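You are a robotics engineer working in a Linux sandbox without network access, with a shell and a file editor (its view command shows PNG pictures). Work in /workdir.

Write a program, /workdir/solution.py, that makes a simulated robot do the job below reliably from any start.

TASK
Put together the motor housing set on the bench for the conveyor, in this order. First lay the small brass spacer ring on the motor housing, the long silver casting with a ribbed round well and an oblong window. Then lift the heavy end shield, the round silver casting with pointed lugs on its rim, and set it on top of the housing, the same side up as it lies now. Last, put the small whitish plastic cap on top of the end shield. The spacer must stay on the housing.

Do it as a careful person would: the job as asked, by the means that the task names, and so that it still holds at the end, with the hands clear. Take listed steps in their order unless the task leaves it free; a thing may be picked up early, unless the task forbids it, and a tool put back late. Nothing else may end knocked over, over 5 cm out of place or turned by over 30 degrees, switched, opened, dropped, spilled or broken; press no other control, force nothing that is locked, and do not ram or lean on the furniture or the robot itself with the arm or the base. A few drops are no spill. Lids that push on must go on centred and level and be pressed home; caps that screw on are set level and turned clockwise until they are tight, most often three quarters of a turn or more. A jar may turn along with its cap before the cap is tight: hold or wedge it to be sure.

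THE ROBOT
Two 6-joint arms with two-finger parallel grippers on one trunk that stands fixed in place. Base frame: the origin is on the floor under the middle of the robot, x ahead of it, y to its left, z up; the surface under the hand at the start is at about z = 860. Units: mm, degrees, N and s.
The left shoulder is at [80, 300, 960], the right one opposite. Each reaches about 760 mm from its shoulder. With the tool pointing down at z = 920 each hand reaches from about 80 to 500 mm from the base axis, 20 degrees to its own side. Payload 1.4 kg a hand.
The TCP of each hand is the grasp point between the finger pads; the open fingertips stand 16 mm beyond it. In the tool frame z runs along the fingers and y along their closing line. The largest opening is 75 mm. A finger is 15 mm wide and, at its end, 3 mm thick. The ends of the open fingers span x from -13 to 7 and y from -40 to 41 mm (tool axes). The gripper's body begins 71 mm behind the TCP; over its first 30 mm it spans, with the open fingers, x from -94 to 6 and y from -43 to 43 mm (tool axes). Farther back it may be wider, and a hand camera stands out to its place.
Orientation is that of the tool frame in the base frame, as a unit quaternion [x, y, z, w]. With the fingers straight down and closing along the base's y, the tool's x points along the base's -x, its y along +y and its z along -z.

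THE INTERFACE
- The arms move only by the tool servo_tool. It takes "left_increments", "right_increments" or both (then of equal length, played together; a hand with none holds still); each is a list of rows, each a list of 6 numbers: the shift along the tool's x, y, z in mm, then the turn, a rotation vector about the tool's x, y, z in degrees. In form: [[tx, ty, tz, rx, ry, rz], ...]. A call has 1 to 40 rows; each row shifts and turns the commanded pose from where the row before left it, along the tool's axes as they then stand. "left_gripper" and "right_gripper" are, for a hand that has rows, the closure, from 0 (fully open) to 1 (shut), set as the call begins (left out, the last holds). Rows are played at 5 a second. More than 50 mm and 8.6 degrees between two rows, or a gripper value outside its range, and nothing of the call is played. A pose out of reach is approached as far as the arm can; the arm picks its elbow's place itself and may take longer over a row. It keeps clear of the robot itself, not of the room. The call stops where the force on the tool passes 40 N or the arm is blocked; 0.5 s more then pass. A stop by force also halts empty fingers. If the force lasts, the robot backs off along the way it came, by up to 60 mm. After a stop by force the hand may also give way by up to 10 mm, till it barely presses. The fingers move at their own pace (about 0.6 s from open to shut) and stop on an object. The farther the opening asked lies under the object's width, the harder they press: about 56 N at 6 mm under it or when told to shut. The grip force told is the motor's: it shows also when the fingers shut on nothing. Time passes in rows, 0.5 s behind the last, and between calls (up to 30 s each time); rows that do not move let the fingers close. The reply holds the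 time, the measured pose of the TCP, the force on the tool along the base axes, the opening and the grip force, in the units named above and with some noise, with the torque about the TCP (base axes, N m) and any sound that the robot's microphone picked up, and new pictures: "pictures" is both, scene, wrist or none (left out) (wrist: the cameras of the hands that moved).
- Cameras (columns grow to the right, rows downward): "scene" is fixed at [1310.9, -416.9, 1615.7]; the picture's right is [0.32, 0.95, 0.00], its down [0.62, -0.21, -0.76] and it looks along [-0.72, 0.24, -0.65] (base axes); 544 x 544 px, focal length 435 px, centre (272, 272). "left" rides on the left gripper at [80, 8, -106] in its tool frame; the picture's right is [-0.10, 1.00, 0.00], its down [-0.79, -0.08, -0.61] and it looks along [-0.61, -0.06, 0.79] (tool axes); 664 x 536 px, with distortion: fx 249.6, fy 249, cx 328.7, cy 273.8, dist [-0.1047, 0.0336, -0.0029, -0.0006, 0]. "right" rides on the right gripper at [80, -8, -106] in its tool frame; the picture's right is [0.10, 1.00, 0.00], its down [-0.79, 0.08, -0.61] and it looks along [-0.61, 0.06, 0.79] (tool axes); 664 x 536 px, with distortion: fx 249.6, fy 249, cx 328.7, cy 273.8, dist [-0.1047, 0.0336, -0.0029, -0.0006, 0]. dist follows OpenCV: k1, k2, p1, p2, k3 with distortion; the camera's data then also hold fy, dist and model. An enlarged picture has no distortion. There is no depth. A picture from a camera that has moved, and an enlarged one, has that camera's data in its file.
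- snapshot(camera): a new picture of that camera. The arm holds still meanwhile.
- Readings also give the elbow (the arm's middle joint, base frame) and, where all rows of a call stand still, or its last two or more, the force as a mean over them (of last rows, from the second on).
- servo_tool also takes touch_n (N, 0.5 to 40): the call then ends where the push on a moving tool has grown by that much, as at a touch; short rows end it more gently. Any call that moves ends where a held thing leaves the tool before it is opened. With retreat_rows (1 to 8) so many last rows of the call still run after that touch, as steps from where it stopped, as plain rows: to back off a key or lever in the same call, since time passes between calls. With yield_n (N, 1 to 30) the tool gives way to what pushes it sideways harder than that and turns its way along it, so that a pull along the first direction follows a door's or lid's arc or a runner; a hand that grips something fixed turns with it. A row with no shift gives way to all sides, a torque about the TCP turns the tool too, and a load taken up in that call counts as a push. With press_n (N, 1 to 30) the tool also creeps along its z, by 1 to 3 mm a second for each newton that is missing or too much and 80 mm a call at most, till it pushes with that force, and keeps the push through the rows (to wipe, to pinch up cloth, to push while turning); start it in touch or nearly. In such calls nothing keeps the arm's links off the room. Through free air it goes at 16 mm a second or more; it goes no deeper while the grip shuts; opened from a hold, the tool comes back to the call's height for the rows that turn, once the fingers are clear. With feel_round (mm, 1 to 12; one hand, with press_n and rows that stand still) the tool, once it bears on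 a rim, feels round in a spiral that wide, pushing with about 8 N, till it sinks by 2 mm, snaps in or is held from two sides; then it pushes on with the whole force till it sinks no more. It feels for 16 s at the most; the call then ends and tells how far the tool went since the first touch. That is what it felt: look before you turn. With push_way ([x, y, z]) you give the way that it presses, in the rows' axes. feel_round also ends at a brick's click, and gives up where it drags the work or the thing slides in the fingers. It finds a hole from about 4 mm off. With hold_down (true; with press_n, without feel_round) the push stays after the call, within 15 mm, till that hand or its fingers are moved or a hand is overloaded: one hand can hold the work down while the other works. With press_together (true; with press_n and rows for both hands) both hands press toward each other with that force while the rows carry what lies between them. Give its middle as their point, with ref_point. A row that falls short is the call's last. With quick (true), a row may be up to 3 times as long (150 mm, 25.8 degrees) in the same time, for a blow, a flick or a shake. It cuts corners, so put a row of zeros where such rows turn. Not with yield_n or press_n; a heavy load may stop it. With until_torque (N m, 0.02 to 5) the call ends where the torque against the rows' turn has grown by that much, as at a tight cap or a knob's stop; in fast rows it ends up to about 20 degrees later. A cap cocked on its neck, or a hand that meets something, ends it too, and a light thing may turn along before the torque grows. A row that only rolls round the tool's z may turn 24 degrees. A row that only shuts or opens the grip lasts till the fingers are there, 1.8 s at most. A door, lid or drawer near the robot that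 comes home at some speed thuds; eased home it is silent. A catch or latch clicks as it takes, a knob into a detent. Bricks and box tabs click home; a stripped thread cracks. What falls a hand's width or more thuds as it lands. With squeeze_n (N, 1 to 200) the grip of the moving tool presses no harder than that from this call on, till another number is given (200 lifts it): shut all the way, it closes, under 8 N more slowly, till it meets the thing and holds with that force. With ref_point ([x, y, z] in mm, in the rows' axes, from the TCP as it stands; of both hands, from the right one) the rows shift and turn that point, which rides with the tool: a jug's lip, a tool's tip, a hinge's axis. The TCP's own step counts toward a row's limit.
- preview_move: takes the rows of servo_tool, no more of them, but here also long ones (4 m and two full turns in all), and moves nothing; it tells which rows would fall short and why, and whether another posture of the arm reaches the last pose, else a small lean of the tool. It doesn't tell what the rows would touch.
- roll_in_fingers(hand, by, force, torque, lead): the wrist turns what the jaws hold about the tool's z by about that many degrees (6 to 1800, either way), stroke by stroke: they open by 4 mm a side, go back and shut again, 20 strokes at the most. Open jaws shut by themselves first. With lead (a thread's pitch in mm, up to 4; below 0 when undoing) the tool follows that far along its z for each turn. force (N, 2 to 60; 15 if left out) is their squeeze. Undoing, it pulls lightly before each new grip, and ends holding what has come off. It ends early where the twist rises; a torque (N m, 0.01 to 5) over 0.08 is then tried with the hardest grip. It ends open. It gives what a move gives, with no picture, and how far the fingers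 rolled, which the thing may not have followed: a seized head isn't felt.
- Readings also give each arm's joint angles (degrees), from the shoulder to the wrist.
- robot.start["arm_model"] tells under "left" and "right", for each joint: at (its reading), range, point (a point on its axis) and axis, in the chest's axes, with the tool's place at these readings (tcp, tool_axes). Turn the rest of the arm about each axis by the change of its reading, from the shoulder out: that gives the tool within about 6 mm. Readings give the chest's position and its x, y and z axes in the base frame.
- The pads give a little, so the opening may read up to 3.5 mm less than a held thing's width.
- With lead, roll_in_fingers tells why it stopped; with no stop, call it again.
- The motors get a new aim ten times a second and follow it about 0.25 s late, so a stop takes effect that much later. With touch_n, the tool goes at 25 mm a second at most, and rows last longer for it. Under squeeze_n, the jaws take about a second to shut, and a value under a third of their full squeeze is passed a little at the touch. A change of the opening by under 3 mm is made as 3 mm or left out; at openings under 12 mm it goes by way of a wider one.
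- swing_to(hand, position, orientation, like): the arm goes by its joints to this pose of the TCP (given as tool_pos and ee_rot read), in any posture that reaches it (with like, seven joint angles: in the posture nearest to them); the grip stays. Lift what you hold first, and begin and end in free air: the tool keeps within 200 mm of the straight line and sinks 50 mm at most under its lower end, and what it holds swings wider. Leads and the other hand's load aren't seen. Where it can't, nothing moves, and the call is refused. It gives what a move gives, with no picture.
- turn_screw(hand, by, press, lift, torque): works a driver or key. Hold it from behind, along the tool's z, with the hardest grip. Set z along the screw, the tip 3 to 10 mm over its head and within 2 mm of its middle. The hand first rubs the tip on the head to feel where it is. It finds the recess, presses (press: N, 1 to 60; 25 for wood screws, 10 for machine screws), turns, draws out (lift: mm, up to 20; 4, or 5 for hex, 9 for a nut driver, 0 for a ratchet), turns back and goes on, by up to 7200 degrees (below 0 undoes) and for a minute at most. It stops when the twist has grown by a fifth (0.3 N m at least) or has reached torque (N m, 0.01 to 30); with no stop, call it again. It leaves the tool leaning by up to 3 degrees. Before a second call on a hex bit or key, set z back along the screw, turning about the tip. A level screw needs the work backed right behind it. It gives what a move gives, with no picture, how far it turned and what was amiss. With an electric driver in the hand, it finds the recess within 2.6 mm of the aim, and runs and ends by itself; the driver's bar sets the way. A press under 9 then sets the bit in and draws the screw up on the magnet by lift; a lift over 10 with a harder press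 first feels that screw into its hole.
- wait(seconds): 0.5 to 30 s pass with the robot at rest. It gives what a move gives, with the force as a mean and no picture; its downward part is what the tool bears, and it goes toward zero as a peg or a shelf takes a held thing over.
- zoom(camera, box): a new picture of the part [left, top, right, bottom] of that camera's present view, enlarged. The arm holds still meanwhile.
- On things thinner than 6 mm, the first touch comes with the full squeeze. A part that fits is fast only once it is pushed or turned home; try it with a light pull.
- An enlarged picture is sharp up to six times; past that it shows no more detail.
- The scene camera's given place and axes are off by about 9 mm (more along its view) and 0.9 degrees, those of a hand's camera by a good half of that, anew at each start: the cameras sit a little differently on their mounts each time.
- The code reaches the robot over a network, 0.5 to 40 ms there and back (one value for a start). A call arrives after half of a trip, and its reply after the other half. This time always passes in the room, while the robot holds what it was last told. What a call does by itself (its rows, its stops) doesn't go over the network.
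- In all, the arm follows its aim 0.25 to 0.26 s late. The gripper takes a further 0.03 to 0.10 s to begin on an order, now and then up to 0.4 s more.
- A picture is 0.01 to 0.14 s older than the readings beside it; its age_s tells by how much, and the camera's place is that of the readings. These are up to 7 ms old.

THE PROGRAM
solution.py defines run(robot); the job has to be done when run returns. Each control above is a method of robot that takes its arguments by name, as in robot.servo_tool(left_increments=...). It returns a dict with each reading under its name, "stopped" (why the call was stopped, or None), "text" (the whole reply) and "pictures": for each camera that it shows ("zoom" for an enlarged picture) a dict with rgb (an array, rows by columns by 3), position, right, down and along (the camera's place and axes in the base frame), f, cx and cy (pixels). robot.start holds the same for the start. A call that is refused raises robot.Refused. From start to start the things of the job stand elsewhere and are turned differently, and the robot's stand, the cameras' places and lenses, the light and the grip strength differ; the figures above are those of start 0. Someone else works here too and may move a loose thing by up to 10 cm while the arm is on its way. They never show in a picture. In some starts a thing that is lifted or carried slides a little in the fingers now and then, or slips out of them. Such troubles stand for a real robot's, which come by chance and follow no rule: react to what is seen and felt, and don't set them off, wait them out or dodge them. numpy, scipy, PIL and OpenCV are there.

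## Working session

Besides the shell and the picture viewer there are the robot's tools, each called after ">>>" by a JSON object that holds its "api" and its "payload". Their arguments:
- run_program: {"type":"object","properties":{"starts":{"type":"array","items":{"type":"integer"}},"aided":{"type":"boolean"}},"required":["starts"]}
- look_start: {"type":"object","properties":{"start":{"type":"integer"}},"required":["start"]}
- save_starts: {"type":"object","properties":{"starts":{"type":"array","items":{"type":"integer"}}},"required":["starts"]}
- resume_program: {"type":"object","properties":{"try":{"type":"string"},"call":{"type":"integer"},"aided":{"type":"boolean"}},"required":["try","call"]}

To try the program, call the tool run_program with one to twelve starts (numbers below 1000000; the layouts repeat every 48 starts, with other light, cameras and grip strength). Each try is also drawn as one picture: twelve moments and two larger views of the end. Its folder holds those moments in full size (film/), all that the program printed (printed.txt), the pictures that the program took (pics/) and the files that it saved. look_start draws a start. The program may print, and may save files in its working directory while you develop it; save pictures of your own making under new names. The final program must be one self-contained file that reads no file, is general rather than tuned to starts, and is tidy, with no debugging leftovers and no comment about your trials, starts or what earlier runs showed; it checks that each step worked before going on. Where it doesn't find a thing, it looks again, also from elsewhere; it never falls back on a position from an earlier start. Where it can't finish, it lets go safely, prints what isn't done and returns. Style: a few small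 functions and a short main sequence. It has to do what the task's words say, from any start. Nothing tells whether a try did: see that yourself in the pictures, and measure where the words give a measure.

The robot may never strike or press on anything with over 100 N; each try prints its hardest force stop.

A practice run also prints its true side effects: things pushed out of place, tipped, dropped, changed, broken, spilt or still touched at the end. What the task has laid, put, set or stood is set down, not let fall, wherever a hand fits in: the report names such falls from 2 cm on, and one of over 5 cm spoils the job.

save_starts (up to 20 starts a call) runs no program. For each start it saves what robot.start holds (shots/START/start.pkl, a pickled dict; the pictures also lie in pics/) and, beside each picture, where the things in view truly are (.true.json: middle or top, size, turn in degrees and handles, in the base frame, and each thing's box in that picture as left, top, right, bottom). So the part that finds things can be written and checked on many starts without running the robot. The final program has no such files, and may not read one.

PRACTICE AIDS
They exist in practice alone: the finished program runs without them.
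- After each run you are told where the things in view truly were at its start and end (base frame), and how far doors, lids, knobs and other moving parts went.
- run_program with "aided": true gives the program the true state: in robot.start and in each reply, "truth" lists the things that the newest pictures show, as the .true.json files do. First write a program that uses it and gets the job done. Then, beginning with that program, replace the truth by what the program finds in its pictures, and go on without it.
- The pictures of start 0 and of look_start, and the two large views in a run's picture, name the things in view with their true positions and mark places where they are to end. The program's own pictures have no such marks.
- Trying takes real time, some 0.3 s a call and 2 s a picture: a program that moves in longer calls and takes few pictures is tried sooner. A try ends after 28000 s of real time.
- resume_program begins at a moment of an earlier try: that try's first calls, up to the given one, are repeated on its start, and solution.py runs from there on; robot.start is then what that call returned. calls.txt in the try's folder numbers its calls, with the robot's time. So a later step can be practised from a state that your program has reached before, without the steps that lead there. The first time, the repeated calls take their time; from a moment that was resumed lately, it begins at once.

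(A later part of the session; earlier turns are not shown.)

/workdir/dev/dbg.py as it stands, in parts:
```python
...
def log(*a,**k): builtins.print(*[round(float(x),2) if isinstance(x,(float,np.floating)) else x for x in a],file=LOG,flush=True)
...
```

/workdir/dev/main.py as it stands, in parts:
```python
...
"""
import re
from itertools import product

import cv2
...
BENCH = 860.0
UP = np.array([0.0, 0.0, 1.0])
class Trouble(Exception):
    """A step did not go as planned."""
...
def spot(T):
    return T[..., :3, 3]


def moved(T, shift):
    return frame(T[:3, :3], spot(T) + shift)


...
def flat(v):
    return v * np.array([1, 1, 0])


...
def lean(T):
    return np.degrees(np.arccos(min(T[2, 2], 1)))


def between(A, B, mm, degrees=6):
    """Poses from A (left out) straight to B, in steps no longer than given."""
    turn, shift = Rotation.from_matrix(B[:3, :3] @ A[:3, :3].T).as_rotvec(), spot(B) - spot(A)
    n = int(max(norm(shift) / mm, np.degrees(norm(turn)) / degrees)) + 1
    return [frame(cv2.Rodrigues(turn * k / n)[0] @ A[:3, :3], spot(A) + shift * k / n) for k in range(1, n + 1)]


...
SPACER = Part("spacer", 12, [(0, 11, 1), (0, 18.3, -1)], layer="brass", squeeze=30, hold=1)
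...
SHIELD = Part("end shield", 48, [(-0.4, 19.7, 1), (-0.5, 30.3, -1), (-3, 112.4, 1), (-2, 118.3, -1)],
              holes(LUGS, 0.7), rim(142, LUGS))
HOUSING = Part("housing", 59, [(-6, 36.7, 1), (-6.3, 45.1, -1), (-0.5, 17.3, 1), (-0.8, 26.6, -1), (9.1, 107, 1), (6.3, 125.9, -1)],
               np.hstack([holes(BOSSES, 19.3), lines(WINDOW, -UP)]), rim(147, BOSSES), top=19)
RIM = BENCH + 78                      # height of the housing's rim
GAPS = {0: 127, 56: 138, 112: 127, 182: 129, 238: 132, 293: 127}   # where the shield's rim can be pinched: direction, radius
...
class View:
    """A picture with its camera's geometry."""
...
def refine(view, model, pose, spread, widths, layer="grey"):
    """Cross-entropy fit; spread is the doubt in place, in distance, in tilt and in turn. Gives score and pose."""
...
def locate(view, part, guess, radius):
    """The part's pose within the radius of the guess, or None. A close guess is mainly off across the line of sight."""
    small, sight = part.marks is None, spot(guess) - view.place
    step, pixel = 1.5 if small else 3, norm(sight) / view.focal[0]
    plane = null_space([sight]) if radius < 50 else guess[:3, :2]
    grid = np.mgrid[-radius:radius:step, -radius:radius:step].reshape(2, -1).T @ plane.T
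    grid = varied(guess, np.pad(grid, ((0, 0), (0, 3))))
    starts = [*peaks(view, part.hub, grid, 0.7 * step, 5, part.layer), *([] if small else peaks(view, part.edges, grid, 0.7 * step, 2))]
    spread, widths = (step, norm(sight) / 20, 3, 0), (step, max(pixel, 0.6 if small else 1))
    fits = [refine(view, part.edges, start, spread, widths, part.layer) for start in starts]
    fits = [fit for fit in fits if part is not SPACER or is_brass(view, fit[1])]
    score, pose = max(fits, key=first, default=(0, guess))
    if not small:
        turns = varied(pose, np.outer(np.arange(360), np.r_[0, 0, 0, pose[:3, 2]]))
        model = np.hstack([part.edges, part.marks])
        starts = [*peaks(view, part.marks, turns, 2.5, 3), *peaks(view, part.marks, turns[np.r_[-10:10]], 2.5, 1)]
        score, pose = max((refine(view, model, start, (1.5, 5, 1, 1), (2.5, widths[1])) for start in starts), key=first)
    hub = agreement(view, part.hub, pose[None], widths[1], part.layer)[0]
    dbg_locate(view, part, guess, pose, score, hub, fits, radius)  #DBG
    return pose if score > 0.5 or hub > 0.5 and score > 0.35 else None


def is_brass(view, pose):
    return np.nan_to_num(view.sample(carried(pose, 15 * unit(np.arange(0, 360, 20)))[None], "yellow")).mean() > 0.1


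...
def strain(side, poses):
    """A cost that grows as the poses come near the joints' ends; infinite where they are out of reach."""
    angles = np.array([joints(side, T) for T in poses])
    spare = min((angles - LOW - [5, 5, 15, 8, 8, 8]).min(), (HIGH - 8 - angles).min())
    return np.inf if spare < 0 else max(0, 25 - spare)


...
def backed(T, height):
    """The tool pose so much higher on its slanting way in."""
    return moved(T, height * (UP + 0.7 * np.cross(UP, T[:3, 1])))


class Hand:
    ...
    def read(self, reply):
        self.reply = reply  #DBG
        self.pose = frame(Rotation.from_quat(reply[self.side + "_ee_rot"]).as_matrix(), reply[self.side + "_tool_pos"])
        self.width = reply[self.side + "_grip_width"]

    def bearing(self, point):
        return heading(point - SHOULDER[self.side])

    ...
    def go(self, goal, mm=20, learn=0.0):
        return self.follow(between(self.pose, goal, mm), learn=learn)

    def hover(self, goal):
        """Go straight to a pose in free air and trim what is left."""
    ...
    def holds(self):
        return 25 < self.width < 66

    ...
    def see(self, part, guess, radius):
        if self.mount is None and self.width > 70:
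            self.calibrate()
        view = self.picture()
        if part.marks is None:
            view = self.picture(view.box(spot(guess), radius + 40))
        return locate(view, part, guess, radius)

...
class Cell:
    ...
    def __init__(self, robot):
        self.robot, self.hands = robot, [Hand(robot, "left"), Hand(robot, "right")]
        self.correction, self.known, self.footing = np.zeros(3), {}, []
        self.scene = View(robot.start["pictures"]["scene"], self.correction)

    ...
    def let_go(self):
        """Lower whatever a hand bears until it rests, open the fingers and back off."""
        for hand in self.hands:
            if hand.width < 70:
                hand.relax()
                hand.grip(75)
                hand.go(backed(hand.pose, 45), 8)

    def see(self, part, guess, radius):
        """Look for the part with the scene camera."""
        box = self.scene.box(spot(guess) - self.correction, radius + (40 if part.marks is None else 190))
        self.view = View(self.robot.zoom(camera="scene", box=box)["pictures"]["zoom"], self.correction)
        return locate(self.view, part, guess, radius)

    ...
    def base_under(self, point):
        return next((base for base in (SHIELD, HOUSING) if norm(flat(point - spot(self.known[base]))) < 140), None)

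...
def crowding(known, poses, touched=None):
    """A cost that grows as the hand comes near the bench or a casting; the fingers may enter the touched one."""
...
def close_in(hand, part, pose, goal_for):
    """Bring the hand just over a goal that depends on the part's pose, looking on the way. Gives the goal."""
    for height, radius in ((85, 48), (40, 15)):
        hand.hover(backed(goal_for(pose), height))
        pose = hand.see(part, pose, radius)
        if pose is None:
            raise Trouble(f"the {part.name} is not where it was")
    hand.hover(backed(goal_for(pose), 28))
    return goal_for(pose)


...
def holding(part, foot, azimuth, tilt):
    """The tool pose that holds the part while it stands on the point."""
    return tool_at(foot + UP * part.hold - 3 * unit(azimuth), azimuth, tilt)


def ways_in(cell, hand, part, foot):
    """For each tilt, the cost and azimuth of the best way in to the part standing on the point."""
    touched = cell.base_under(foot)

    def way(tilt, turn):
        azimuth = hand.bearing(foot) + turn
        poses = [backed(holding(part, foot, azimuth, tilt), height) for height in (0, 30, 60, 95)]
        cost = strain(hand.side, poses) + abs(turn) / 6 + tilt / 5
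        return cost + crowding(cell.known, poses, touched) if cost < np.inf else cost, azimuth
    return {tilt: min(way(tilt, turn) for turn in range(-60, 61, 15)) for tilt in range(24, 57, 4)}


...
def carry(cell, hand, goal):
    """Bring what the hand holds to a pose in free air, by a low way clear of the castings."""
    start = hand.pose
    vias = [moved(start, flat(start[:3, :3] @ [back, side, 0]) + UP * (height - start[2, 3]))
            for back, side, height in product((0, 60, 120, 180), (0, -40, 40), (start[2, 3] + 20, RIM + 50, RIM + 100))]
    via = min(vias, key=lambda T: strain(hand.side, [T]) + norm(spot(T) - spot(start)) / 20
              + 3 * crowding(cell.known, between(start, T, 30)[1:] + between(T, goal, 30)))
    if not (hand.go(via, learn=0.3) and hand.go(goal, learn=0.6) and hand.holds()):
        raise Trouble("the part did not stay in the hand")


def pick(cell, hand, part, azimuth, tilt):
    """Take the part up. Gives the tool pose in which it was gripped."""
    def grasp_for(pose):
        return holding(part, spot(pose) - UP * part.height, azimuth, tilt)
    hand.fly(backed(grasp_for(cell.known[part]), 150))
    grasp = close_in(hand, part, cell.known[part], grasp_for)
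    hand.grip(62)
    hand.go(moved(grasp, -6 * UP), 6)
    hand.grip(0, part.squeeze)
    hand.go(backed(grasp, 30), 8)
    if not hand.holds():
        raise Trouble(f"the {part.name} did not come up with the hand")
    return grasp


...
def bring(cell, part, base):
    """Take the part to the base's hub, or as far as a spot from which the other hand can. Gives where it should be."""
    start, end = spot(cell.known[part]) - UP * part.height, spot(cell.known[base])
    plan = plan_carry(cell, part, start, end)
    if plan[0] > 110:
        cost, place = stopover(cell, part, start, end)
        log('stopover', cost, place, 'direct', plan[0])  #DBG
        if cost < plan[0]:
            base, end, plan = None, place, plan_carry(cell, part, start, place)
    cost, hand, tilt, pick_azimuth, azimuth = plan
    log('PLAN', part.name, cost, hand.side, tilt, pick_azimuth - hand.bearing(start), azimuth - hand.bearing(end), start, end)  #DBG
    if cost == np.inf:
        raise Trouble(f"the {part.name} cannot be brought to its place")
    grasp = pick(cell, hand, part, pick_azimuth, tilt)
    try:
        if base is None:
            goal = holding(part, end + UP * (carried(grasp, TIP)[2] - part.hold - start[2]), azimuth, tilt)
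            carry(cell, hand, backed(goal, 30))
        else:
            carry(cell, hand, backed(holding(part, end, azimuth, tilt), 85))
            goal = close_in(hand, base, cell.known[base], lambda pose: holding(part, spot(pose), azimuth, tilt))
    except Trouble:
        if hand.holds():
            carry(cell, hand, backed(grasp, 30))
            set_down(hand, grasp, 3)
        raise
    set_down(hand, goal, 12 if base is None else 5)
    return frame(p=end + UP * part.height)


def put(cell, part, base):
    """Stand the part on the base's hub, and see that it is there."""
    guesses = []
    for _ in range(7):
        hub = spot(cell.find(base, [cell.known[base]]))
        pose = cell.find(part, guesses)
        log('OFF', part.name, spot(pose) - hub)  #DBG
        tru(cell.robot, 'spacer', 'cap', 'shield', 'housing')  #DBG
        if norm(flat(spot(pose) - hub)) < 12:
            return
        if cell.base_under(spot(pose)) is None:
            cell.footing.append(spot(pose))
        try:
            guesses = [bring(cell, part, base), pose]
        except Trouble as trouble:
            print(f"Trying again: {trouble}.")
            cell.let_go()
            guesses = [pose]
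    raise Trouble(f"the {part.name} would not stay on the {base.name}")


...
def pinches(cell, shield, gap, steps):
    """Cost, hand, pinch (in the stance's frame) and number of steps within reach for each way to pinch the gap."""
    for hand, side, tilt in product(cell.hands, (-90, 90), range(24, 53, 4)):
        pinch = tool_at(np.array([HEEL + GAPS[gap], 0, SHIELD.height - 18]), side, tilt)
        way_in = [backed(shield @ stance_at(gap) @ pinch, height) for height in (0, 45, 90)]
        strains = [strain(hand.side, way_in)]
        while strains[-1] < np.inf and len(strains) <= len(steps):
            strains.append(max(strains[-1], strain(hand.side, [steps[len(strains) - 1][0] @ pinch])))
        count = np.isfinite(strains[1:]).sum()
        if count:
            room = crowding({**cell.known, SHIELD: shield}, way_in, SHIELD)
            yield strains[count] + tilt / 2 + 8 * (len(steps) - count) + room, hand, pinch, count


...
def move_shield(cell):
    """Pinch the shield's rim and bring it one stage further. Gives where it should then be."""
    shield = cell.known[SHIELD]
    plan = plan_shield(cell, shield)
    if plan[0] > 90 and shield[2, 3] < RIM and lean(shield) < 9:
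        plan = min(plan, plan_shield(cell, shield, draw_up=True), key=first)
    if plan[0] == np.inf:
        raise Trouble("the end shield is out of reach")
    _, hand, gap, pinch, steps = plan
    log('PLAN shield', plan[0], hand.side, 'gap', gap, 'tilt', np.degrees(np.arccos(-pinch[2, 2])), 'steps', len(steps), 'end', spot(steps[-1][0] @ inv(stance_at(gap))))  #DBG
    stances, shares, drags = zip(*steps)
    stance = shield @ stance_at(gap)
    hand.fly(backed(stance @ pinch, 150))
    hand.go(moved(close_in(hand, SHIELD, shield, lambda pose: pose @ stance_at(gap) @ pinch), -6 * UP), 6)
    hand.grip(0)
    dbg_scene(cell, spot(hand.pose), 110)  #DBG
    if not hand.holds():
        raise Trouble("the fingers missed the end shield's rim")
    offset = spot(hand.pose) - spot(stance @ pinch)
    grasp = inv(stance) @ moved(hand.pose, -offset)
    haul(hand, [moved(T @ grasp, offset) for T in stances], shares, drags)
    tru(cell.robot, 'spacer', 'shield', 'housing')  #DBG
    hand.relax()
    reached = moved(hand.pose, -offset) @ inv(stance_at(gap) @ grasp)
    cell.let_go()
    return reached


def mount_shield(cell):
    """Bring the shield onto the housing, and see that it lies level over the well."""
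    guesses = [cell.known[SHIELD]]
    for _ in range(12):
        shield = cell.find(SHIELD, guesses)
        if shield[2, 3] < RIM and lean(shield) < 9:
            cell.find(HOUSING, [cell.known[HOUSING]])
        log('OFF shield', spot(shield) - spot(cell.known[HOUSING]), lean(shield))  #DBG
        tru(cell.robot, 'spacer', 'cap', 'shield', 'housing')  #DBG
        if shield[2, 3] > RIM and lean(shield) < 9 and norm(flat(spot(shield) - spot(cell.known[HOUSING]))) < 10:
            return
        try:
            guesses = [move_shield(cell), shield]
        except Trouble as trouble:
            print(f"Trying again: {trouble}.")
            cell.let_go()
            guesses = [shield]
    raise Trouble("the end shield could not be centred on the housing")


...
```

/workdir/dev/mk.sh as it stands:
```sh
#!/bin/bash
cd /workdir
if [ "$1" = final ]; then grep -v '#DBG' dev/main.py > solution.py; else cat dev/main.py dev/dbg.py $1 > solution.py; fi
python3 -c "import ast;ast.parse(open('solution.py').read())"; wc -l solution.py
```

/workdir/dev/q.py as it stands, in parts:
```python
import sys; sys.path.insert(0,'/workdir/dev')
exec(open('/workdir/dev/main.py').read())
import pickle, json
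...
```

```bash
cd /workdir; python3 - <<'E'
s=open('dev/main.py').read()
def rep(a,b):
    global s
    assert s.count(a)==1,(s.count(a),a)
    s=s.replace(a,b)
rep('''        score, pose = max((refine(view, model, start, (1.5, 5, 1, 1), (2.5, widths[1])) for start in starts), key=first)
''','''        score, pose = max((refine(view, model, start, (1.5, 5, 1, 1), (2.5, widths[1])) for start in starts),
                          key=lambda fit: fit[0] + 0.08 * (twist(guess, fit[1]) < 20))
''')
rep('''def between(A, B''','''def twist(A, B):
    return np.degrees(Rotation.from_matrix(B[:3, :3] @ A[:3, :3].T).magnitude())


def between(A, B''')
rep("return pose if score > 0.5 or hub > 0.5 and score > 0.35 else None","return pose if score > 0.5 or score > 0.35 and (hub > 0.5 or part is SPACER) else None")
rep('"yellow")).mean() > 0.1','"yellow")).mean() > 0.075')
rep('''    for height, radius in ((85, 48), (40, 15)):
        hand.hover(backed(goal_for(pose), height))
        pose = hand.see(part, pose, radius)
        if pose is None:
            raise Trouble(f"the {part.name} is not where it was")
''','''    for height, radius in ((85, 48), (40, 15)):
        hand.hover(backed(goal_for(pose), height))
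        pose = hand.see(part, pose, radius)
        if pose is None or twist(goal_for(pose), hand.pose) > 20:
            raise Trouble(f"the {part.name} is not where it was")
''')
rep('''    """Bring what the hand holds to a pose in free air, by a low way clear of the castings."""
    start = hand.pose
    vias = [moved(start, flat(start[:3, :3] @ [back, side, 0]) + UP * (height - start[2, 3]))
            for back, side, height in product((0, 60, 120, 180), (0, -40, 40), (start[2, 3] + 20, RIM + 50, RIM + 100))]
    via = min(vias, key=lambda T: strain(hand.side, [T]) + norm(spot(T) - spot(start)) / 20
              + 3 * crowding(cell.known, between(start, T, 30)[1:] + between(T, goal, 30)))
''','''    """Bring what the hand holds to a pose in free air, by a low way clear of the castings and of the bench's edge."""
    def cost(via):
        path = between(start, via, 30) + between(via, goal, 30)
        places = spot(np.array(path))
        overhang = np.maximum(INLAND - places[:, 0], 0).sum() / 10 + 3 * max(min(start[0, 3], INLAND) - places[:, 0].min(), 0)
        return strain(hand.side, [via]) + len(path) + places[:, 2].mean() / 5 + overhang + 3 * crowding(cell.known, path[1:])

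    start = hand.pose
    line = [start, *between(start, goal, norm(spot(goal) - spot(start)) / 3.5, 180)[:2]]
    via = min((moved(T, [x, y, height - T[2, 3]]) for T in line for x, y in product((-100, -50, 0, 50), (-50, 0, 50))
               for height in (start[2, 3] + 20, RIM + 20, RIM + 55, RIM + 100)), key=cost)
    log('VIA', spot(start), spot(via), spot(goal), cost(via))  #DBG
''')
rep('''RIM = BENCH + 78 ''','''INLAND = 450                          # from this x on, the bench's front edge is well away
RIM = BENCH + 78 ''')
rep('''    hand.go(backed(grasp, 30), 8)
    if not hand.holds():''','''    hand.go(moved(grasp, 25 * UP), 8)
    if not hand.holds():''')
rep('''    if cost == np.inf:
        raise Trouble(f"the {part.name} cannot''','''    if cost > 200:
        raise Trouble(f"the {part.name} cannot''')
open('dev/main.py','w').write(s)
E
cat dev/sum.py; ls dev
```

```text
import sys,glob,re,ast,numpy as np
for d in sorted(glob.glob(f'/workdir/runs/{sys.argv[1]}_start*'),key=lambda d:int(d.split('start')[1])):
    L=open(d+'/log.txt').read().split('\n'); out=[]
    for l in L:
        if l.startswith('PRINT'): out.append('!'+l[6:].replace('Trying again: ','').replace('the ','')[:60])
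        elif l.startswith('PLAN'): w=l.split(); out.append(f'P:sh {w[3][0]} g{w[5]} t{w[7][:2]}' if w[1]=='shield' else f'P:{w[1]} {w[3][0]} t{w[4]} c{float(w[2]):.0f}')
        elif l.startswith('stopover'): out.append(re.sub(r'\s+',' ',l)[:60])
        elif l.startswith('OFF'): v=np.array(re.search(r'\[(.*?)\]',l)[1].split(),float); out.append(f"[{l.split()[1][:2]} {np.hypot(*v[:2]):.0f}"+(f" L{float(l.split()[-1]):.0f}" if 'shield' in l else '')+']')
        elif 'STOP' in l: out.append('S:'+re.search(r'hand\): (.*?)[;(]',l)[1].replace('the ','')[:22] if re.search(r'hand\): (.*?)[;(]',l) else 'S?')
    print(d.split('start')[1],' '.join(out)); print()
a2.py
a3.py
a4.py
a5.py
core.py
d1.py
dbg.py
e1.py
e10.py
e11.py
e12.py
e13.py
e2.py
e3.py
e4.py
e5.py
e6.py
e7.py
e8.py
e9.py
f1.py
fs.py
head.py
hl.sh
l1.py
l2.py
l3.py
lay.py
lib0.py
lib1.py
lib2.py
m0.png
m1.png
m2.png
m3.png
main.py
main_v1.py
mk.sh
mont.py
p1.py
p2.py
q.py
reach.py
rz.py
show.py
sum.py
t1.py
t2.py
t3.py
t4.py
t5.py
t6.py
util.py
v.png
vis.py
vis0.py
w1.py
x1.py
x2.py
x3.py
x4.py
x5.py
x6.py
```

```bash
cd /workdir; python3 - <<'E'
s=open('dev/main.py').read()
def rep(a,b):
    global s
    assert s.count(a)==1,(s.count(a),a)
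    s=s.replace(a,b)
rep("import re\n","import re\nfrom collections import Counter\n")
rep('''        self.scene = View(robot.start''','''        self.tried = Counter()   # ways in that have not led to the goal so far
        self.scene = View(robot.start''')
rep('''    touched = cell.base_under(foot)

    def way(tilt, turn):
        azimuth = hand.bearing(foot) + turn
        poses = [backed(holding(part, foot, azimuth, tilt), height) for height in (0, 30, 60, 95)]
        cost = strain(hand.side, poses) + abs(turn) / 6 + tilt / 5
        return cost + crowding(cell.known, poses, touched) if cost < np.inf else cost, azimuth
    return {tilt: min(way(tilt, turn) for turn in range(-60, 61, 15)) for tilt in range(24, 57, 4)}
''','''    touched, bearing = cell.base_under(foot), round(hand.bearing(foot), -1)

    def way(tilt, azimuth):
        poses = [backed(holding(part, foot, azimuth, tilt), height) for height in (0, 30, 60, 95)]
        cost = strain(hand.side, poses) + abs(azimuth - bearing) / 6 + tilt / 5 + 5 * cell.tried[hand, part, azimuth]
        return cost + crowding(cell.known, poses, touched) if cost < np.inf else cost, azimuth
    return {tilt: min(way(tilt, bearing + turn) for turn in (0, -10, 10, -20, 20, -40, 40, -60, 60)) for tilt in range(24, 57, 4)}
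''')
rep('''    grasp = pick(cell, hand, part, pick_azimuth, tilt)
''','''    cell.tried.update((hand, part, way) for way in {pick_azimuth, azimuth})
    grasp = pick(cell, hand, part, pick_azimuth, tilt)
''')
rep("yield strains[count] + tilt / 2 + 8 * (len(steps) - count) + room, hand, pinch, count",
    "yield strains[count] + tilt / 2 + 8 * (len(steps) - count) + room + 8 * cell.tried[hand, gap], hand, pinch, count")
rep('''    stances, shares, drags = zip(*steps)
''','''    cell.tried[hand, gap] += 1
    stances, shares, drags = zip(*steps)
''')
rep('''    cell.let_go()
    return reached
''','''    cell.let_go()
    cell.tried.clear()
    return reached
''')
rep('''    guesses = [cell.known[SHIELD]]
    for _ in range(12):
''','''    guesses, tolerance = [cell.known[SHIELD]], 10
    for _ in range(16):
''')
rep('''        if shield[2, 3] > RIM and lean(shield) < 9 and norm(flat(spot(shield) - spot(cell.known[HOUSING]))) < 10:
            return
''','''        if shield[2, 3] > RIM and lean(shield) < 9:
            if norm(flat(spot(shield) - spot(cell.known[HOUSING]))) < tolerance:
                return
            tolerance = min(tolerance + 3, 25)
''')
rep("    for _ in range(7):\n        hub","    for _ in range(9):\n        hub")
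open('dev/main.py','w').write(s)
E
dev/mk.sh
```

```text
908 solution.py
```

>>> {"api": "run_program", "payload": {"starts": [1,5,8,10,11,14,2,3,13,19], "aided": true}}

```text
start 1: the program ran to its end; ended at 401 s after 292 calls; force stops 0; side effects: none; picture: runs/036_start1/film.png
truly, at the start (base frame, mm): twelve millimetre brass spacer middle [461.0, 270.0, 866.0], turned 43.0 degrees; motor housing middle [589.0, 80.0, 899.0], turned 0.0 degrees; end shield middle [503.0, -322.0, 884.0], turned 148.0 degrees; blanking cap middle [628.0, 368.0, 870.0], turned 2.0 degrees; kitchen scale tare button middle [654.0, 595.0, 879.0], slid to -0.0 (shut 0.0, open 2.0)
truly, at the end (base frame, mm): motor housing middle [589.0, 81.0, 899.0], turned 0.0 degrees; end shield middle [629.0, 73.0, 962.0], turned 162.0 degrees; blanking cap middle [625.0, 76.0, 996.0], turned -20.0 degrees
truly, parts that move: kitchen scale tare button slides from 0 (shut) to 2 (open) mm: -0 at the start, -0 to -0 on the way, -0 at the end; gauge plunger slides from 0 (shut) to 35 (open) mm: -0 at the start, -0 to -0 on the way, -0 at the end; heater start button slides from 0 (shut) to 4 (open) mm: -0 at the start, -0 to -0 on the way, -0 at the end; mains switch turns from -45 (shut) to 45 (open) degrees: 45 at the start, 45 to 45 on the way, 45 at the end
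Trying again: the end shield did not follow the hand.
Trying again: the end shield did not follow the hand.
Trying again: the cap did not come up with the hand.
Trying again: the cap did not come up with the hand.
Trying again: the cap did not come up with the hand.
Done.

start 5: the program ran to its end; ended at 259 s after 199 calls; force stops 0; side effects: none; picture: runs/036_start5/film.png
truly, at the start (base frame, mm): twelve millimetre brass spacer middle [376.0, 184.0, 866.0], turned -168.0 degrees; motor housing middle [489.0, -145.0, 899.0], turned 1.0 degrees; end shield middle [516.0, -539.0, 884.0], turned 92.0 degrees; blanking cap middle [614.0, 157.0, 870.0], turned -51.0 degrees; kitchen scale tare button middle [654.0, 495.0, 879.0], slid to -0.0 (shut 0.0, open 2.0); kitchen scale middle [740.0, 550.0, 869.0], turned -90.0 degrees; ball bearing middle [828.0, 205.0, 872.0], turned -90.0 degrees
truly, at the end (base frame, mm): motor housing middle [489.0, -145.0, 899.0], turned 1.0 degrees; end shield middle [526.0, -151.0, 962.0], turned 91.0 degrees; blanking cap middle [525.0, -154.0, 996.0], turned -77.0 degrees
truly, parts that move: kitchen scale tare button slides from 0 (shut) to 2 (open) mm: -0 at the start, -0 to -0 on the way, -0 at the end; gauge plunger slides from 0 (shut) to 35 (open) mm: -0 at the start, -0 to -0 on the way, -0 at the end; heater start button slides from 0 (shut) to 4 (open) mm: -0 at the start, -0 to -0 on the way, -0 at the end
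Done.

start 8: the program ran to its end; ended at 298 s after 196 calls; force stops 0; side effects: none; picture: runs/036_start8/film.png
truly, at the start (base frame, mm): twelve millimetre brass spacer middle [326.0, 177.0, 866.0], turned -7.0 degrees; motor housing middle [619.0, 45.0, 899.0], turned 175.0 degrees; end shield middle [514.0, -363.0, 884.0], turned -126.0 degrees; blanking cap middle [480.0, 270.0, 870.0], turned -90.0 degrees; ball bearing middle [708.0, 283.0, 872.0], turned -70.0 degrees; ball bearing middle [708.0, 378.0, 872.0], turned -90.0 degrees; kitchen scale tare button middle [604.0, 545.0, 879.0], slid to -0.0 (shut 0.0, open 2.0); bearing tray middle [750.0, 330.0, 877.0], turned -90.0 degrees; ball bearing middle [791.0, 378.0, 872.0], turned -50.0 degrees; kitchen scale middle [690.0, 600.0, 869.0], turned -90.0 degrees
truly, at the end (base frame, mm): motor housing middle [619.0, 45.0, 899.0], turned 175.0 degrees; end shield middle [575.0, 42.0, 962.0], turned -161.0 degrees; blanking cap middle [571.0, 45.0, 996.0], turned -109.0 degrees
truly, parts that move: kitchen scale tare button slides from 0 (shut) to 2 (open) mm: -0 at the start, -0 to -0 on the way, -0 at the end; gauge plunger slides from 0 (shut) to 35 (open) mm: -0 at the start, -0 to -0 on the way, -0 at the end; heater start button slides from 0 (shut) to 4 (open) mm: -0 at the start, -0 to -0 on the way, -0 at the end; mains switch turns from -45 (shut) to 45 (open) degrees: 45 at the start, 45 to 45 on the way, 45 at the end
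Done.

start 10: the program ran to its end; ended at 273 s after 205 calls; force stops 0; side effects: none; picture: runs/036_start10/film.png
truly, at the start (base frame, mm): twelve millimetre brass spacer middle [613.0, 368.0, 866.0], turned 156.0 degrees; motor housing middle [664.0, 57.0, 899.0], turned 177.0 degrees; end shield middle [553.0, -318.0, 884.0], turned 68.0 degrees; blanking cap middle [665.0, 281.0, 870.0], turned 73.0 degrees; kitchen scale tare button middle [654.0, 545.0, 879.0], slid to -0.0 (shut 0.0, open 2.0)
truly, at the end (base frame, mm): motor housing middle [664.0, 57.0, 899.0], turned 177.0 degrees; end shield middle [617.0, 52.0, 962.0], turned 78.0 degrees; blanking cap middle [618.0, 55.0, 996.0], turned 60.0 degrees
truly, parts that move: kitchen scale tare button slides from 0 (shut) to 2 (open) mm: -0 at the start, -0 to -0 on the way, -0 at the end; heater start button slides from 0 (shut) to 4 (open) mm: -0 at the start, -0 to -0 on the way, -0 at the end; gauge plunger slides from 0 (shut) to 35 (open) mm: -0 at the start, -0 to -0 on the way, -0 at the end; mains switch turns from -45 (shut) to 45 (open) degrees: 45 at the start, 45 to 45 on the way, 45 at the end
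Done.

start 11: the program ran to its end; ended at 379 s after 236 calls; force stops 0; side effects: none; picture: runs/036_start11/film.png
truly, at the start (base frame, mm): twelve millimetre brass spacer middle [426.0, 335.0, 866.0], turned 155.0 degrees; motor housing middle [593.0, 135.0, 899.0], turned -1.0 degrees; end shield middle [588.0, -363.0, 884.0], turned 36.0 degrees; blanking cap middle [672.0, 403.0, 870.0], turned -168.0 degrees
truly, at the end (base frame, mm): motor housing middle [593.0, 136.0, 899.0], turned -1.0 degrees; end shield middle [630.0, 133.0, 962.0], turned 30.0 degrees; blanking cap middle [630.0, 134.0, 996.0], turned 163.0 degrees
truly, parts that move: kitchen scale tare button slides from 0 (shut) to 2 (open) mm: -0 at the start, -0 to -0 on the way, -0 at the end; gauge plunger slides from 0 (shut) to 35 (open) mm: -0 at the start, -0 to -0 on the way, -0 at the end; heater start button slides from 0 (shut) to 4 (open) mm: -0 at the start, -0 to -0 on the way, -0 at the end
Trying again: the part did not stay in the hand.
Trying again: the end shield did not follow the hand.
Done.

start 14: the program ran to its end; ended at 302 s after 213 calls; force stops 0; side effects: none; picture: runs/036_start14/film.png
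truly, at the start (base frame, mm): twelve millimetre brass spacer middle [540.0, 363.0, 866.0], turned -109.0 degrees; motor housing middle [708.0, 77.0, 899.0], turned -180.0 degrees; end shield middle [476.0, -280.0, 884.0], turned 87.0 degrees; blanking cap middle [610.0, 269.0, 870.0], turned 151.0 degrees; steel pinion middle [690.0, -550.0, 871.0], turned -90.0 degrees
truly, at the end (base frame, mm): motor housing middle [708.0, 77.0, 899.0], turned -180.0 degrees; end shield middle [656.0, 73.0, 962.0], turned 71.0 degrees; blanking cap middle [657.0, 69.0, 996.0], turned 133.0 degrees
truly, parts that move: kitchen scale tare button slides from 0 (shut) to 2 (open) mm: -0 at the start, -0 to -0 on the way, -0 at the end; index button slides from 0 (shut) to 4 (open) mm: -0 at the start, -0 to -0 on the way, -0 at the end; line switch turns from -45 (shut) to 45 (open) degrees: 0 at the start, 0 to 0 on the way, 0 at the end; gauge plunger slides from 0 (shut) to 35 (open) mm: -0 at the start, -0 to -0 on the way, -0 at the end; end zone switch turns from -45 (shut) to 45 (open) degrees: 0 at the start, 0 to 0 on the way, 0 at the end; mains switch turns from -45 (shut) to 45 (open) degrees: 45 at the start, 45 to 45 on the way, 45 at the end
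Trying again: the cap is not where it was.
Done.

start 2: the program ran to its end; ended at 443 s after 346 calls; force stops 0; side effects: blanking cap tipped; blanking cap was dropped, not set down; blanking cap was let fall 11 cm into its place; picture: runs/036_start2/film.png
truly, at the start (base frame, mm): twelve millimetre brass spacer middle [527.0, 199.0, 866.0], turned -117.0 degrees; motor housing middle [557.0, -100.0, 899.0], turned 0.0 degrees; end shield middle [548.0, -503.0, 884.0], turned 1.0 degrees; blanking cap middle [646.0, 262.0, 870.0], turned -91.0 degrees; kitchen scale tare button middle [654.0, 495.0, 879.0], slid to -0.0 (shut 0.0, open 2.0); kitchen scale middle [740.0, 550.0, 869.0], turned -90.0 degrees; ball bearing middle [828.0, 248.0, 872.0], turned -90.0 degrees
truly, at the end (base frame, mm): motor housing middle [557.0, -100.0, 899.0], turned 0.0 degrees; end shield middle [599.0, -100.0, 962.0], turned 29.0 degrees; blanking cap middle [409.0, 56.0, 879.0], turned -176.0 degrees
truly, parts that move: kitchen scale tare button slides from 0 (shut) to 2 (open) mm: -0 at the start, -0 to -0 on the way, -0 at the end; gauge plunger slides from 0 (shut) to 35 (open) mm: -0 at the start, -0 to -0 on the way, -0 at the end; heater start button slides from 0 (shut) to 4 (open) mm: -0 at the start, -0 to -0 on the way, -0 at the end
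Trying again: the spacer is not where it was.
Trying again: the part did not stay in the hand.
Not done: the cap on the end shield (the cap was not found).

start 3: the program ran to its end; ended at 321 s after 205 calls; force stops 0; side effects: none; picture: runs/036_start3/film.png
truly, at the start (base frame, mm): twelve millimetre brass spacer middle [518.0, 122.0, 866.0], turned -30.0 degrees; motor housing middle [557.0, -65.0, 899.0], turned 0.0 degrees; end shield middle [502.0, -427.0, 884.0], turned 78.0 degrees; blanking cap middle [702.0, 200.0, 870.0], turned -141.0 degrees; kitchen scale tare button middle [654.0, 545.0, 879.0], slid to -0.0 (shut 0.0, open 2.0); ball bearing middle [828.0, 283.0, 872.0], turned -90.0 degrees; ball bearing middle [828.0, 188.0, 872.0], turned -70.0 degrees
truly, at the end (base frame, mm): motor housing middle [557.0, -65.0, 899.0], turned 0.0 degrees; end shield middle [600.0, -67.0, 962.0], turned 96.0 degrees; blanking cap middle [600.0, -69.0, 996.0], turned -162.0 degrees
truly, parts that move: kitchen scale tare button slides from 0 (shut) to 2 (open) mm: -0 at the start, -0 to -0 on the way, -0 at the end; gauge plunger slides from 0 (shut) to 35 (open) mm: -0 at the start, -0 to -0 on the way, -0 at the end; heater start button slides from 0 (shut) to 4 (open) mm: -0 at the start, -0 to -0 on the way, -0 at the end; mains switch turns from -45 (shut) to 45 (open) degrees: 45 at the start, 45 to 45 on the way, 45 at the end; end zone switch turns from -45 (shut) to 45 (open) degrees: 0 at the start, 0 to 0 on the way, 0 at the end
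Trying again: the spacer is not where it was.
Done.

start 13: the program ran to its end; ended at 235 s after 170 calls; force stops 0; side effects: none; picture: runs/036_start13/film.png
truly, at the start (base frame, mm): twelve millimetre brass spacer middle [538.0, 296.0, 866.0], turned 79.0 degrees; motor housing middle [519.0, 80.0, 899.0], turned 0.0 degrees; end shield middle [513.0, -350.0, 884.0], turned -144.0 degrees; blanking cap middle [616.0, 294.0, 870.0], turned -120.0 degrees; kitchen scale middle [740.0, 650.0, 869.0], turned -90.0 degrees
truly, at the end (base frame, mm): motor housing middle [519.0, 80.0, 899.0], turned 0.0 degrees; end shield middle [560.0, 74.0, 962.0], turned -155.0 degrees; blanking cap middle [553.0, 80.0, 996.0], turned -109.0 degrees
truly, parts that move: kitchen scale tare button slides from 0 (shut) to 2 (open) mm: -0 at the start, -0 to -0 on the way, -0 at the end; gauge plunger slides from 0 (shut) to 35 (open) mm: -0 at the start, -0 to -0 on the way, -0 at the end; heater start button slides from 0 (shut) to 4 (open) mm: -0 at the start, -0 to -0 on the way, -0 at the end
Done.

start 19: the program ran to its end; ended at 39 s after 23 calls; force stops 0; side effects: none; picture: runs/036_start19/film.png
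truly, at the start (base frame, mm): twelve millimetre brass spacer middle [373.0, 494.0, 866.0], turned -73.0 degrees; motor housing middle [645.0, 240.0, 899.0], turned 8.0 degrees; end shield middle [490.0, -179.0, 884.0], turned 52.0 degrees; blanking cap middle [570.0, 562.0, 870.0], turned -5.0 degrees; steel pinion middle [640.0, -500.0, 871.0], turned -90.0 degrees
truly, at the end (base frame, mm): twelve millimetre brass spacer middle [373.0, 494.0, 866.0], turned -73.0 degrees; motor housing middle [645.0, 240.0, 899.0], turned 8.0 degrees; end shield middle [490.0, -179.0, 884.0], turned 52.0 degrees; blanking cap middle [570.0, 562.0, 870.0], turned -5.0 degrees
Not done: finding the castings, the spacer on the housing, the end shield on the housing, the cap on the end shield (the housing was not found).
```

```bash
cd /workdir; python3 dev/sum.py 036; cut -c1-220 runs/036_start19/log.txt | grep -v "^  t=" | head -30
```

```text
1 [sp 251] P:spacer l t40 c25 [sp 10] [sh 409 L0] P:sh r g293 t40 S:held thing left tool !end shield did not follow hand. [sh 410 L0] P:sh r g293 t40 [sh 249 L19] P:sh r g112 t52 S:held thing left tool !end shield did not follow hand. [sh 256 L19] P:sh r g112 t52 [sh 3 L0] [ca 287] P:cap l t48 c25 S:held thing left tool !cap did not come up with hand. [ca 285] P:cap l t48 c30 !cap did not come up with hand. [ca 287] P:cap l t48 c31 !cap did not come up with hand. [ca 298] P:cap l t48 c33 [ca 5] !Done.

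2 [sp 307] P:spacer r t48 c82 !spacer is not where it was. [sp 322] P:spacer r t40 c32 [sp 13] P:spacer r t36 c18 [sp 7] [sh 403 L1] P:sh r g56 t36 [sh 255 L19] P:sh r g238 t36 [sh 6 L1] [ca 369] stopover 34.0 [450. 120. 860.] direct inf P:cap l t32 c13 [ca 281] P:cap r t44 c21 S:held thing left tool !part did not stay in hand. !Not done: cap on end shield (cap was not found).

3 [sp 202] P:spacer l t48 c98 !spacer is not where it was. [sp 230] P:spacer l t48 c101 [sp 5] [sh 371 L0] P:sh r g0 t28 [sh 253 L19] P:sh r g182 t44 [sh 18 L1] P:sh r g56 t48 [sh 4 L0] [ca 284] P:cap l t56 c76 [ca 5] !Done.

5 [sp 358] P:spacer r t36 c15 [sp 4] [sh 391 L2] P:sh r g0 t28 [sh 246 L18] P:sh r g182 t40 [sh 14 L2] P:sh r g182 t40 [sh 7 L1] [ca 311] P:cap l t52 c63 [ca 6] !Done.

8 [sp 281] P:spacer l t36 c20 [sp 4] [sh 412 L1] P:sh r g238 t32 [sh 244 L18] P:sh r g56 t40 [sh 20 L1] P:sh l g238 t44 [sh 6 L1] [ca 243] P:cap l t44 c24 [ca 3] !Done.

10 [sp 302] P:spacer l t40 c29 [sp 7] [sh 379 L0] P:sh r g0 t36 [sh 252 L18] P:sh r g182 t52 [sh 20 L0] P:sh r g182 t52 [sh 10 L0] [ca 232] P:cap l t48 c33 [ca 5] !Done.

11 [sp 288] P:spacer l t40 c28 S:held thing left tool !part did not stay in hand. [sp 275] P:spacer l t40 c32 [sp 6] [sh 495 L1] P:sh r g56 t52 S:held thing left tool !end shield did not follow hand. [sh 497 L1] P:sh r g56 t52 [sh 241 L18] P:sh r g238 t52 [sh 46 L1] P:sh l g56 t44 [sh 7 L1] [ca 270] P:cap l t48 c27 [ca 5] !Done.

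13 [sp 218] P:spacer l t36 c14 [sp 4] [sh 425 L1] P:sh r g238 t32 [sh 250 L19] P:sh r g56 t40 [sh 15 L1] P:sh l g238 t40 [sh 4 L1] [ca 224] P:cap l t44 c26 [ca 5] !Done.

14 [sp 309] P:spacer l t44 c56 [sp 6] [sh 399 L1] P:sh r g0 t52 [sh 242 L19] P:sh r g182 t52 [sh 13 L1] P:sh l g0 t52 [sh 6 L1] [ca 201] P:cap l t52 c61 !cap is not where it was. [ca 204] P:cap l t52 c63 [ca 4] !Done.

19 !Not done: finding castings, spacer on housing, end shield on

 LOC 1 housing from [1121.  648. 1576.] at [568.6 -85.6 979.1] d [ 98.6 -85.6  60.1] lean 0.34 yaw 7.09 score 0.19 hub 0.04 [0.23, 0.16, 0.15, 0.15, 0.14, 0.26, 0.22]
 LOC 2 housing from [1121.  648. 1576.] at [ 494.2 -312.8  903.4] d [ 24.2  77.2 -15.6] lean 4.04 yaw 8.87 score 0.13 hub 0.08 [0.17, 0.2, 0.13, 0.14, 0.17, 0.21, 0.2]
 LOC 3 housing from [1121.  648. 1576.] at [625.9 165.  863.8] d [ 155.9 -225.   -55.2] lean 4.83 yaw 1.27 score 0.19 hub 0.32 [0.18, 0.22, 0.15, 0.2, 0.2, 0.22, 0.22]
mount left [ 3.9 -0.4 -3. ] 0.95
 LOC 4 housing from [ 228.  188. 1161.] at [ 455.1 -144.8  925.9] d [ -14.9 -144.8    6.9] lean 2.59 yaw 7.7 score 0.19 hub 0.02 [0.26, 0.15, 0.17, 0.24, 0.21, 0.29, 0.22]
mount right None 0.54
 LOC 5 housing from [ 176. -334. 1164.] at [ 471.8 -230.2  959.1] d [  1.8 159.8  40.1] lean 5.77 yaw -12.31 score 0.17 hub 0.2 [0.21, 0.17, 0.22, 0.21, 0.14, 0.19, 0.15]
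 LOC 6 housing from [ 171.  332. 1165.] at [676.8 233.  910.7] d [ 206.8 -157.    -8.3] lean 2.16 yaw 6.73 score 0.43 hub 0.43 [0.45, 0.21, 0.25, 0.26, 0.25, 0.46, 0.45]
PRINT Not done: finding the castings, the spacer on the housing, the end shield on the housing, the cap on the end shield (the housing was not found).
```

View /workdir/runs/036_start2/film.png

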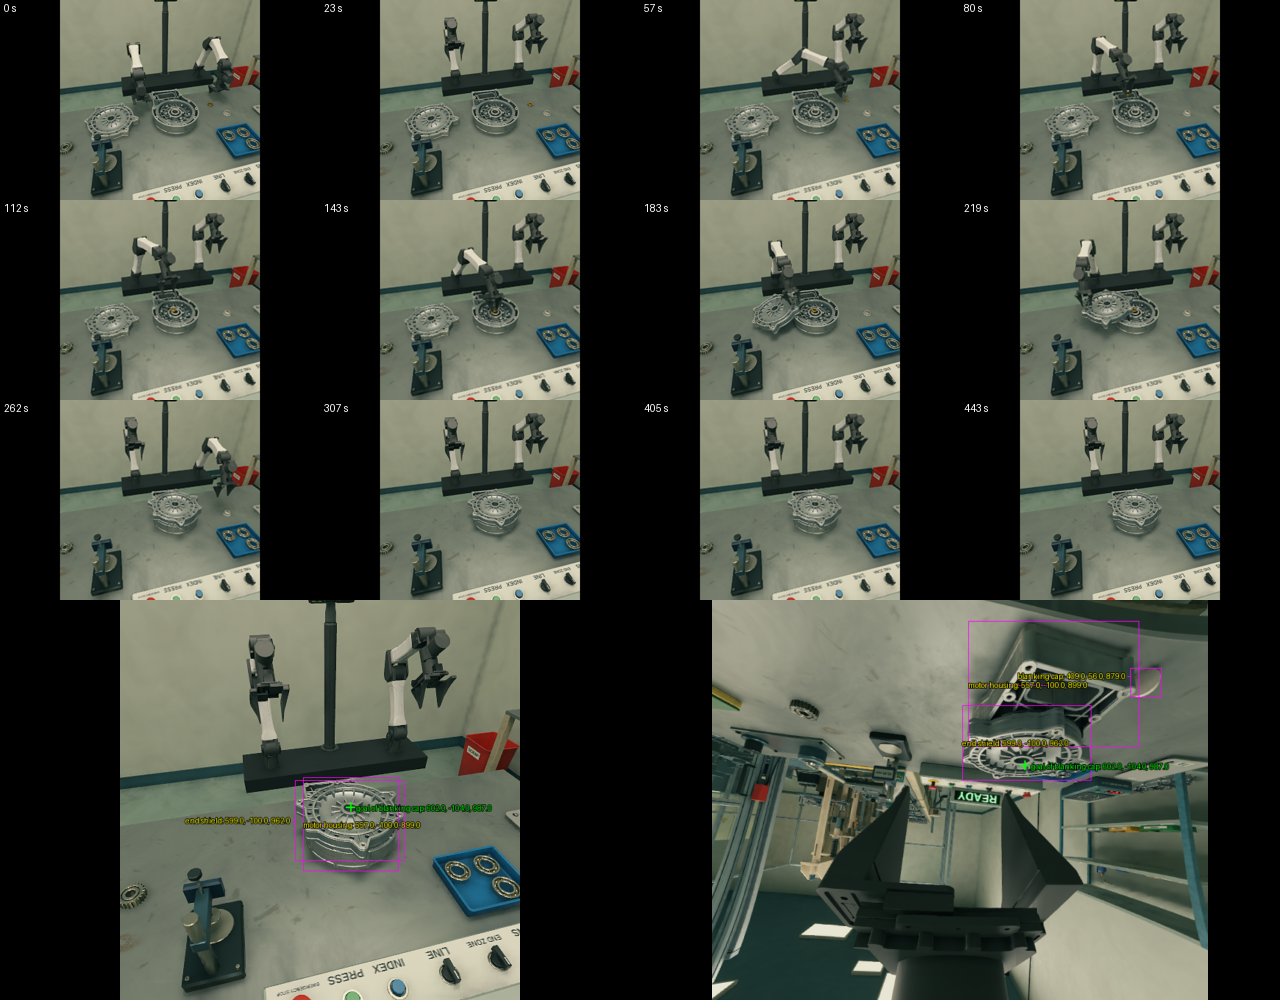

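```bash
cd /workdir; awk '/PLAN cap/{n++} n>=1&&n<=3' runs/036_start1/log.txt | cut -c1-200 | grep -v "rot.*w 7[45]" | sed 's/rot \[[^]]*\] ff \[[^]]*\]//; s/dq \[[^]]*\]//' | head -60
```

```text
PLAN cap 24.7 left 48 3.17 1.57 [613.6 366.4 860. ] [617.8  79.5 986. ]
 LOC 31 cap from [421. 340. 983.] at [628.6 365.3 860.6] d [ 15.   -1.1 -19.4] lean 3.31 yaw -0.02 score 0.78 hub 0.78 [0.39, 0.78, 0.35, 0.17, 0.12]
 LOC 32 cap from [467. 344. 919.] at [632.4 365.9 864.6] d [3.8 0.6 4. ] lean 3.68 yaw -0.02 score 0.61 hub 0.61 [0.61, 0.41, 0.37, 0.09, 0.05]
  t=255.4 l grip goal [604.4 361.6 897.3] err [0. 0. 0.]  lag 8  F [-3.7, -0.5, 0.3] w 61.9 g 0.0 
  t=257.3 l  goal [622.4 364.1 861.5] err [ 0.7 -0.6  0.7]  lag 8  F [-9.8, 0.2, 1.2] w 61.9 g 0.0 
  t=260.8 l grip goal [623.7 364.3 862.7] err [0. 0. 0.]  lag 9  F [-5.0, 0.1, 0.7] w 42.1 g 14.6 
  t=263.1 l  goal [622.4 364.1 892.5] err [0.9 0.4 0.2]  lag 0  F [-1.7, -0.1, -0.8] w 21.4 g 0.0 STOP stopped in row 4 (left hand): the held th
PRINT Trying again: the cap did not come up with the hand.
  t=265.2 l  goal [623.3 364.5 892.7] err [-1.5  1.1 -2. ]  lag 5  F [3.7, -0.7, -1.7] w 0.0 g 41.0 
 LOC 33 end shield from [1464.  218. 1834.] at [601.7  76.9 969.9] d [-16.1  -2.6 -16.1] lean 0.26 yaw 161.61 score 0.77 hub 0.8 [0.79, 0.18, 0.21, 0.2, 0.15, 0.79, 0.14]
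 LOC 34 cap from [1464.  218. 1834.] at [588.5 368.9 853.5] d [-25.2   2.6 -26.5] lean 0.43 yaw -0.0 score 0.91 hub 0.91 [0.91, 0.48, 0.08, 0.05, 0.09]
OFF cap [  -5.7  285.3 -106. ]
   TRUTH [('cap', [626.0, 366.0, 870.0], 11.0, 0), ('shield', [629.0, 73.0, 962.0], 162.0, 0), ('housing', [589.0, 81.0, 899.0], 0.0, 0)]
PLAN cap 29.93 left 48 -6.7 -8.43 [612.1 364.8 860. ] [617.8  79.5 986. ]
 LOC 35 cap from [418. 372. 983.] at [627.  359.  861.4] d [ 14.8  -5.9 -18.6] lean 3.47 yaw -0.03 score 0.77 hub 0.77 [0.4, 0.12, 0.77, 0.15, 0.11]
 LOC 36 cap from [463. 367. 920.] at [631.4 362.1 864.4] d [4.4 3.1 3. ] lean 3.62 yaw -0.02 score 0.62 hub 0.62 [0.41, 0.62, 0.18, 0.04, 0.32]
  t=289.4 l grip goal [602.7 362.6 896.6] err [0. 0. 0.]  lag 3  F [-3.2, -0.3, -0.2] w 61.9 g 0.0 
  t=291.3 l  goal [621.2 362.1 861.3] err [-0.4 -0.8  2.1]  lag 5  F [-7.6, 0.6, 0.8] w 61.9 g 0.0 
  t=297.1 l grip goal [622.5 361.4 863.3] err [0. 0. 0.]  lag 4  F [-2.7, 0.1, 0.8] w 0.0 g 11.4 
  t=298.4 l  goal [621.2 362.1 892.3] err [-0.1 -1.7 -0.4]  lag 9  F [0.8, -0.7, -1.9] w 0.0 g 11.1 
PRINT Trying again: the cap did not come up with the hand.
  t=300.5 l  goal [621.1 360.4 891.9] err [ 0.1 -0.5  0.1]  lag 9  F [1.3, 0.2, -2.3] w 0.0 g 11.0 
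 LOC 37 end shield from [1464.  218. 1834.] at [601.7  76.9 969.9] d [-16.1  -2.6 -16.1] lean 0.27 yaw 161.61 score 0.77 hub 0.8 [0.79, 0.18, 0.14, 0.2, 0.06, 0.79, 0.14]
 LOC 38 cap from [1464.  218. 1834.] at [625.9 368.5 852.5] d [ 13.7   3.6 -27.5] lean 0.18 yaw 0.0 score 0.91 hub 0.91 [0.91, 0.48, 0.1, 0.11, 0.08]
OFF cap [  31.5  284.8 -106. ]
   TRUTH [('cap', [664.0, 366.0, 870.0], -22.0, 0), ('shield', [629.0, 73.0, 962.0], 162.0, 0), ('housing', [589.0, 81.0, 899.0], 0.0, 0)]
PLAN cap 31.36 left 48 13.78 1.57 [649.4 364.3 860. ] [617.8  79.5 986. ]
 LOC 39 cap from [465. 305. 982.] at [664.8 365.8 860.7] d [ 15.4   1.6 -19.3] lean 3.51 yaw -0.01 score 0.82 hub 0.82 [0.43, 0.82, 0.1, 0.09, 0.25]
 LOC 40 cap from [510. 317. 920.] at [668.5 366.6 865.3] d [3.8 0.8 4.6] lean 3.61 yaw 0.0 score 0.64 hub 0.64 [0.4, 0.15, 0.64, 0.15, 0.37]
  t=325.8 l grip goal [641.8 357.  897.2] err [0. 0. 0.]  lag 4  F [-4.1, -0.9, 0.0] w 61.9 g 0.0 
  t=327.7 l  goal [658.9 363.1 862.2] err [-0.9 -0.1  1.5]  lag 5  F [-5.7, -1.2, -0.6] w 61.9 g 0.1 
  t=333.8 l grip goal [660.7 364.  863.6] err [0. 0. 0.]  lag 5  F [-5.6, -0.8, 0.0] w 0.0 g 12.0 
  t=335.1 l  goal [658.9 363.1 893.2] err [-0.9  0.5 -3.4]  lag 11  F [-4.1, -0.2, -1.8] w 0.0 g 11.3 
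PRINT Trying again: the cap did not come up with the hand.
  t=337.3 l  goal [658.  363.6 889.8] err [0.1 0.1 1.3]  lag 7  F [-2.0, -0.7, -1.6] w 0.0 g 11.8 
 LOC 41 end shield from [1464.  218. 1834.] at [601.9  76.9 970. ] d [-16.   -2.6 -16. ] lean 0.28 yaw 161.6 score 0.77 hub 0.8 [0.79, 0.16, 0.13, 0.2, 0.18, 0.79, 0.1]
 LOC 42 cap from [1464.  218. 1834.] at [651.7 376.  852.7] d [  2.3  11.8 -27.3] lean 0.27 yaw 0.0 score 0.91 hub 0.91 [0.91, 0.47, 0.08, 0.12, 0.09]
OFF cap [  56.5  292.1 -106. ]
   TRUTH [('cap', [690.0, 373.0, 870.0], -19.0, 0), ('shield', [629.0, 73.0, 962.0], 162.0, 0), ('housing', [589.0, 81.0, 899.0], 0.0, 0)]
```

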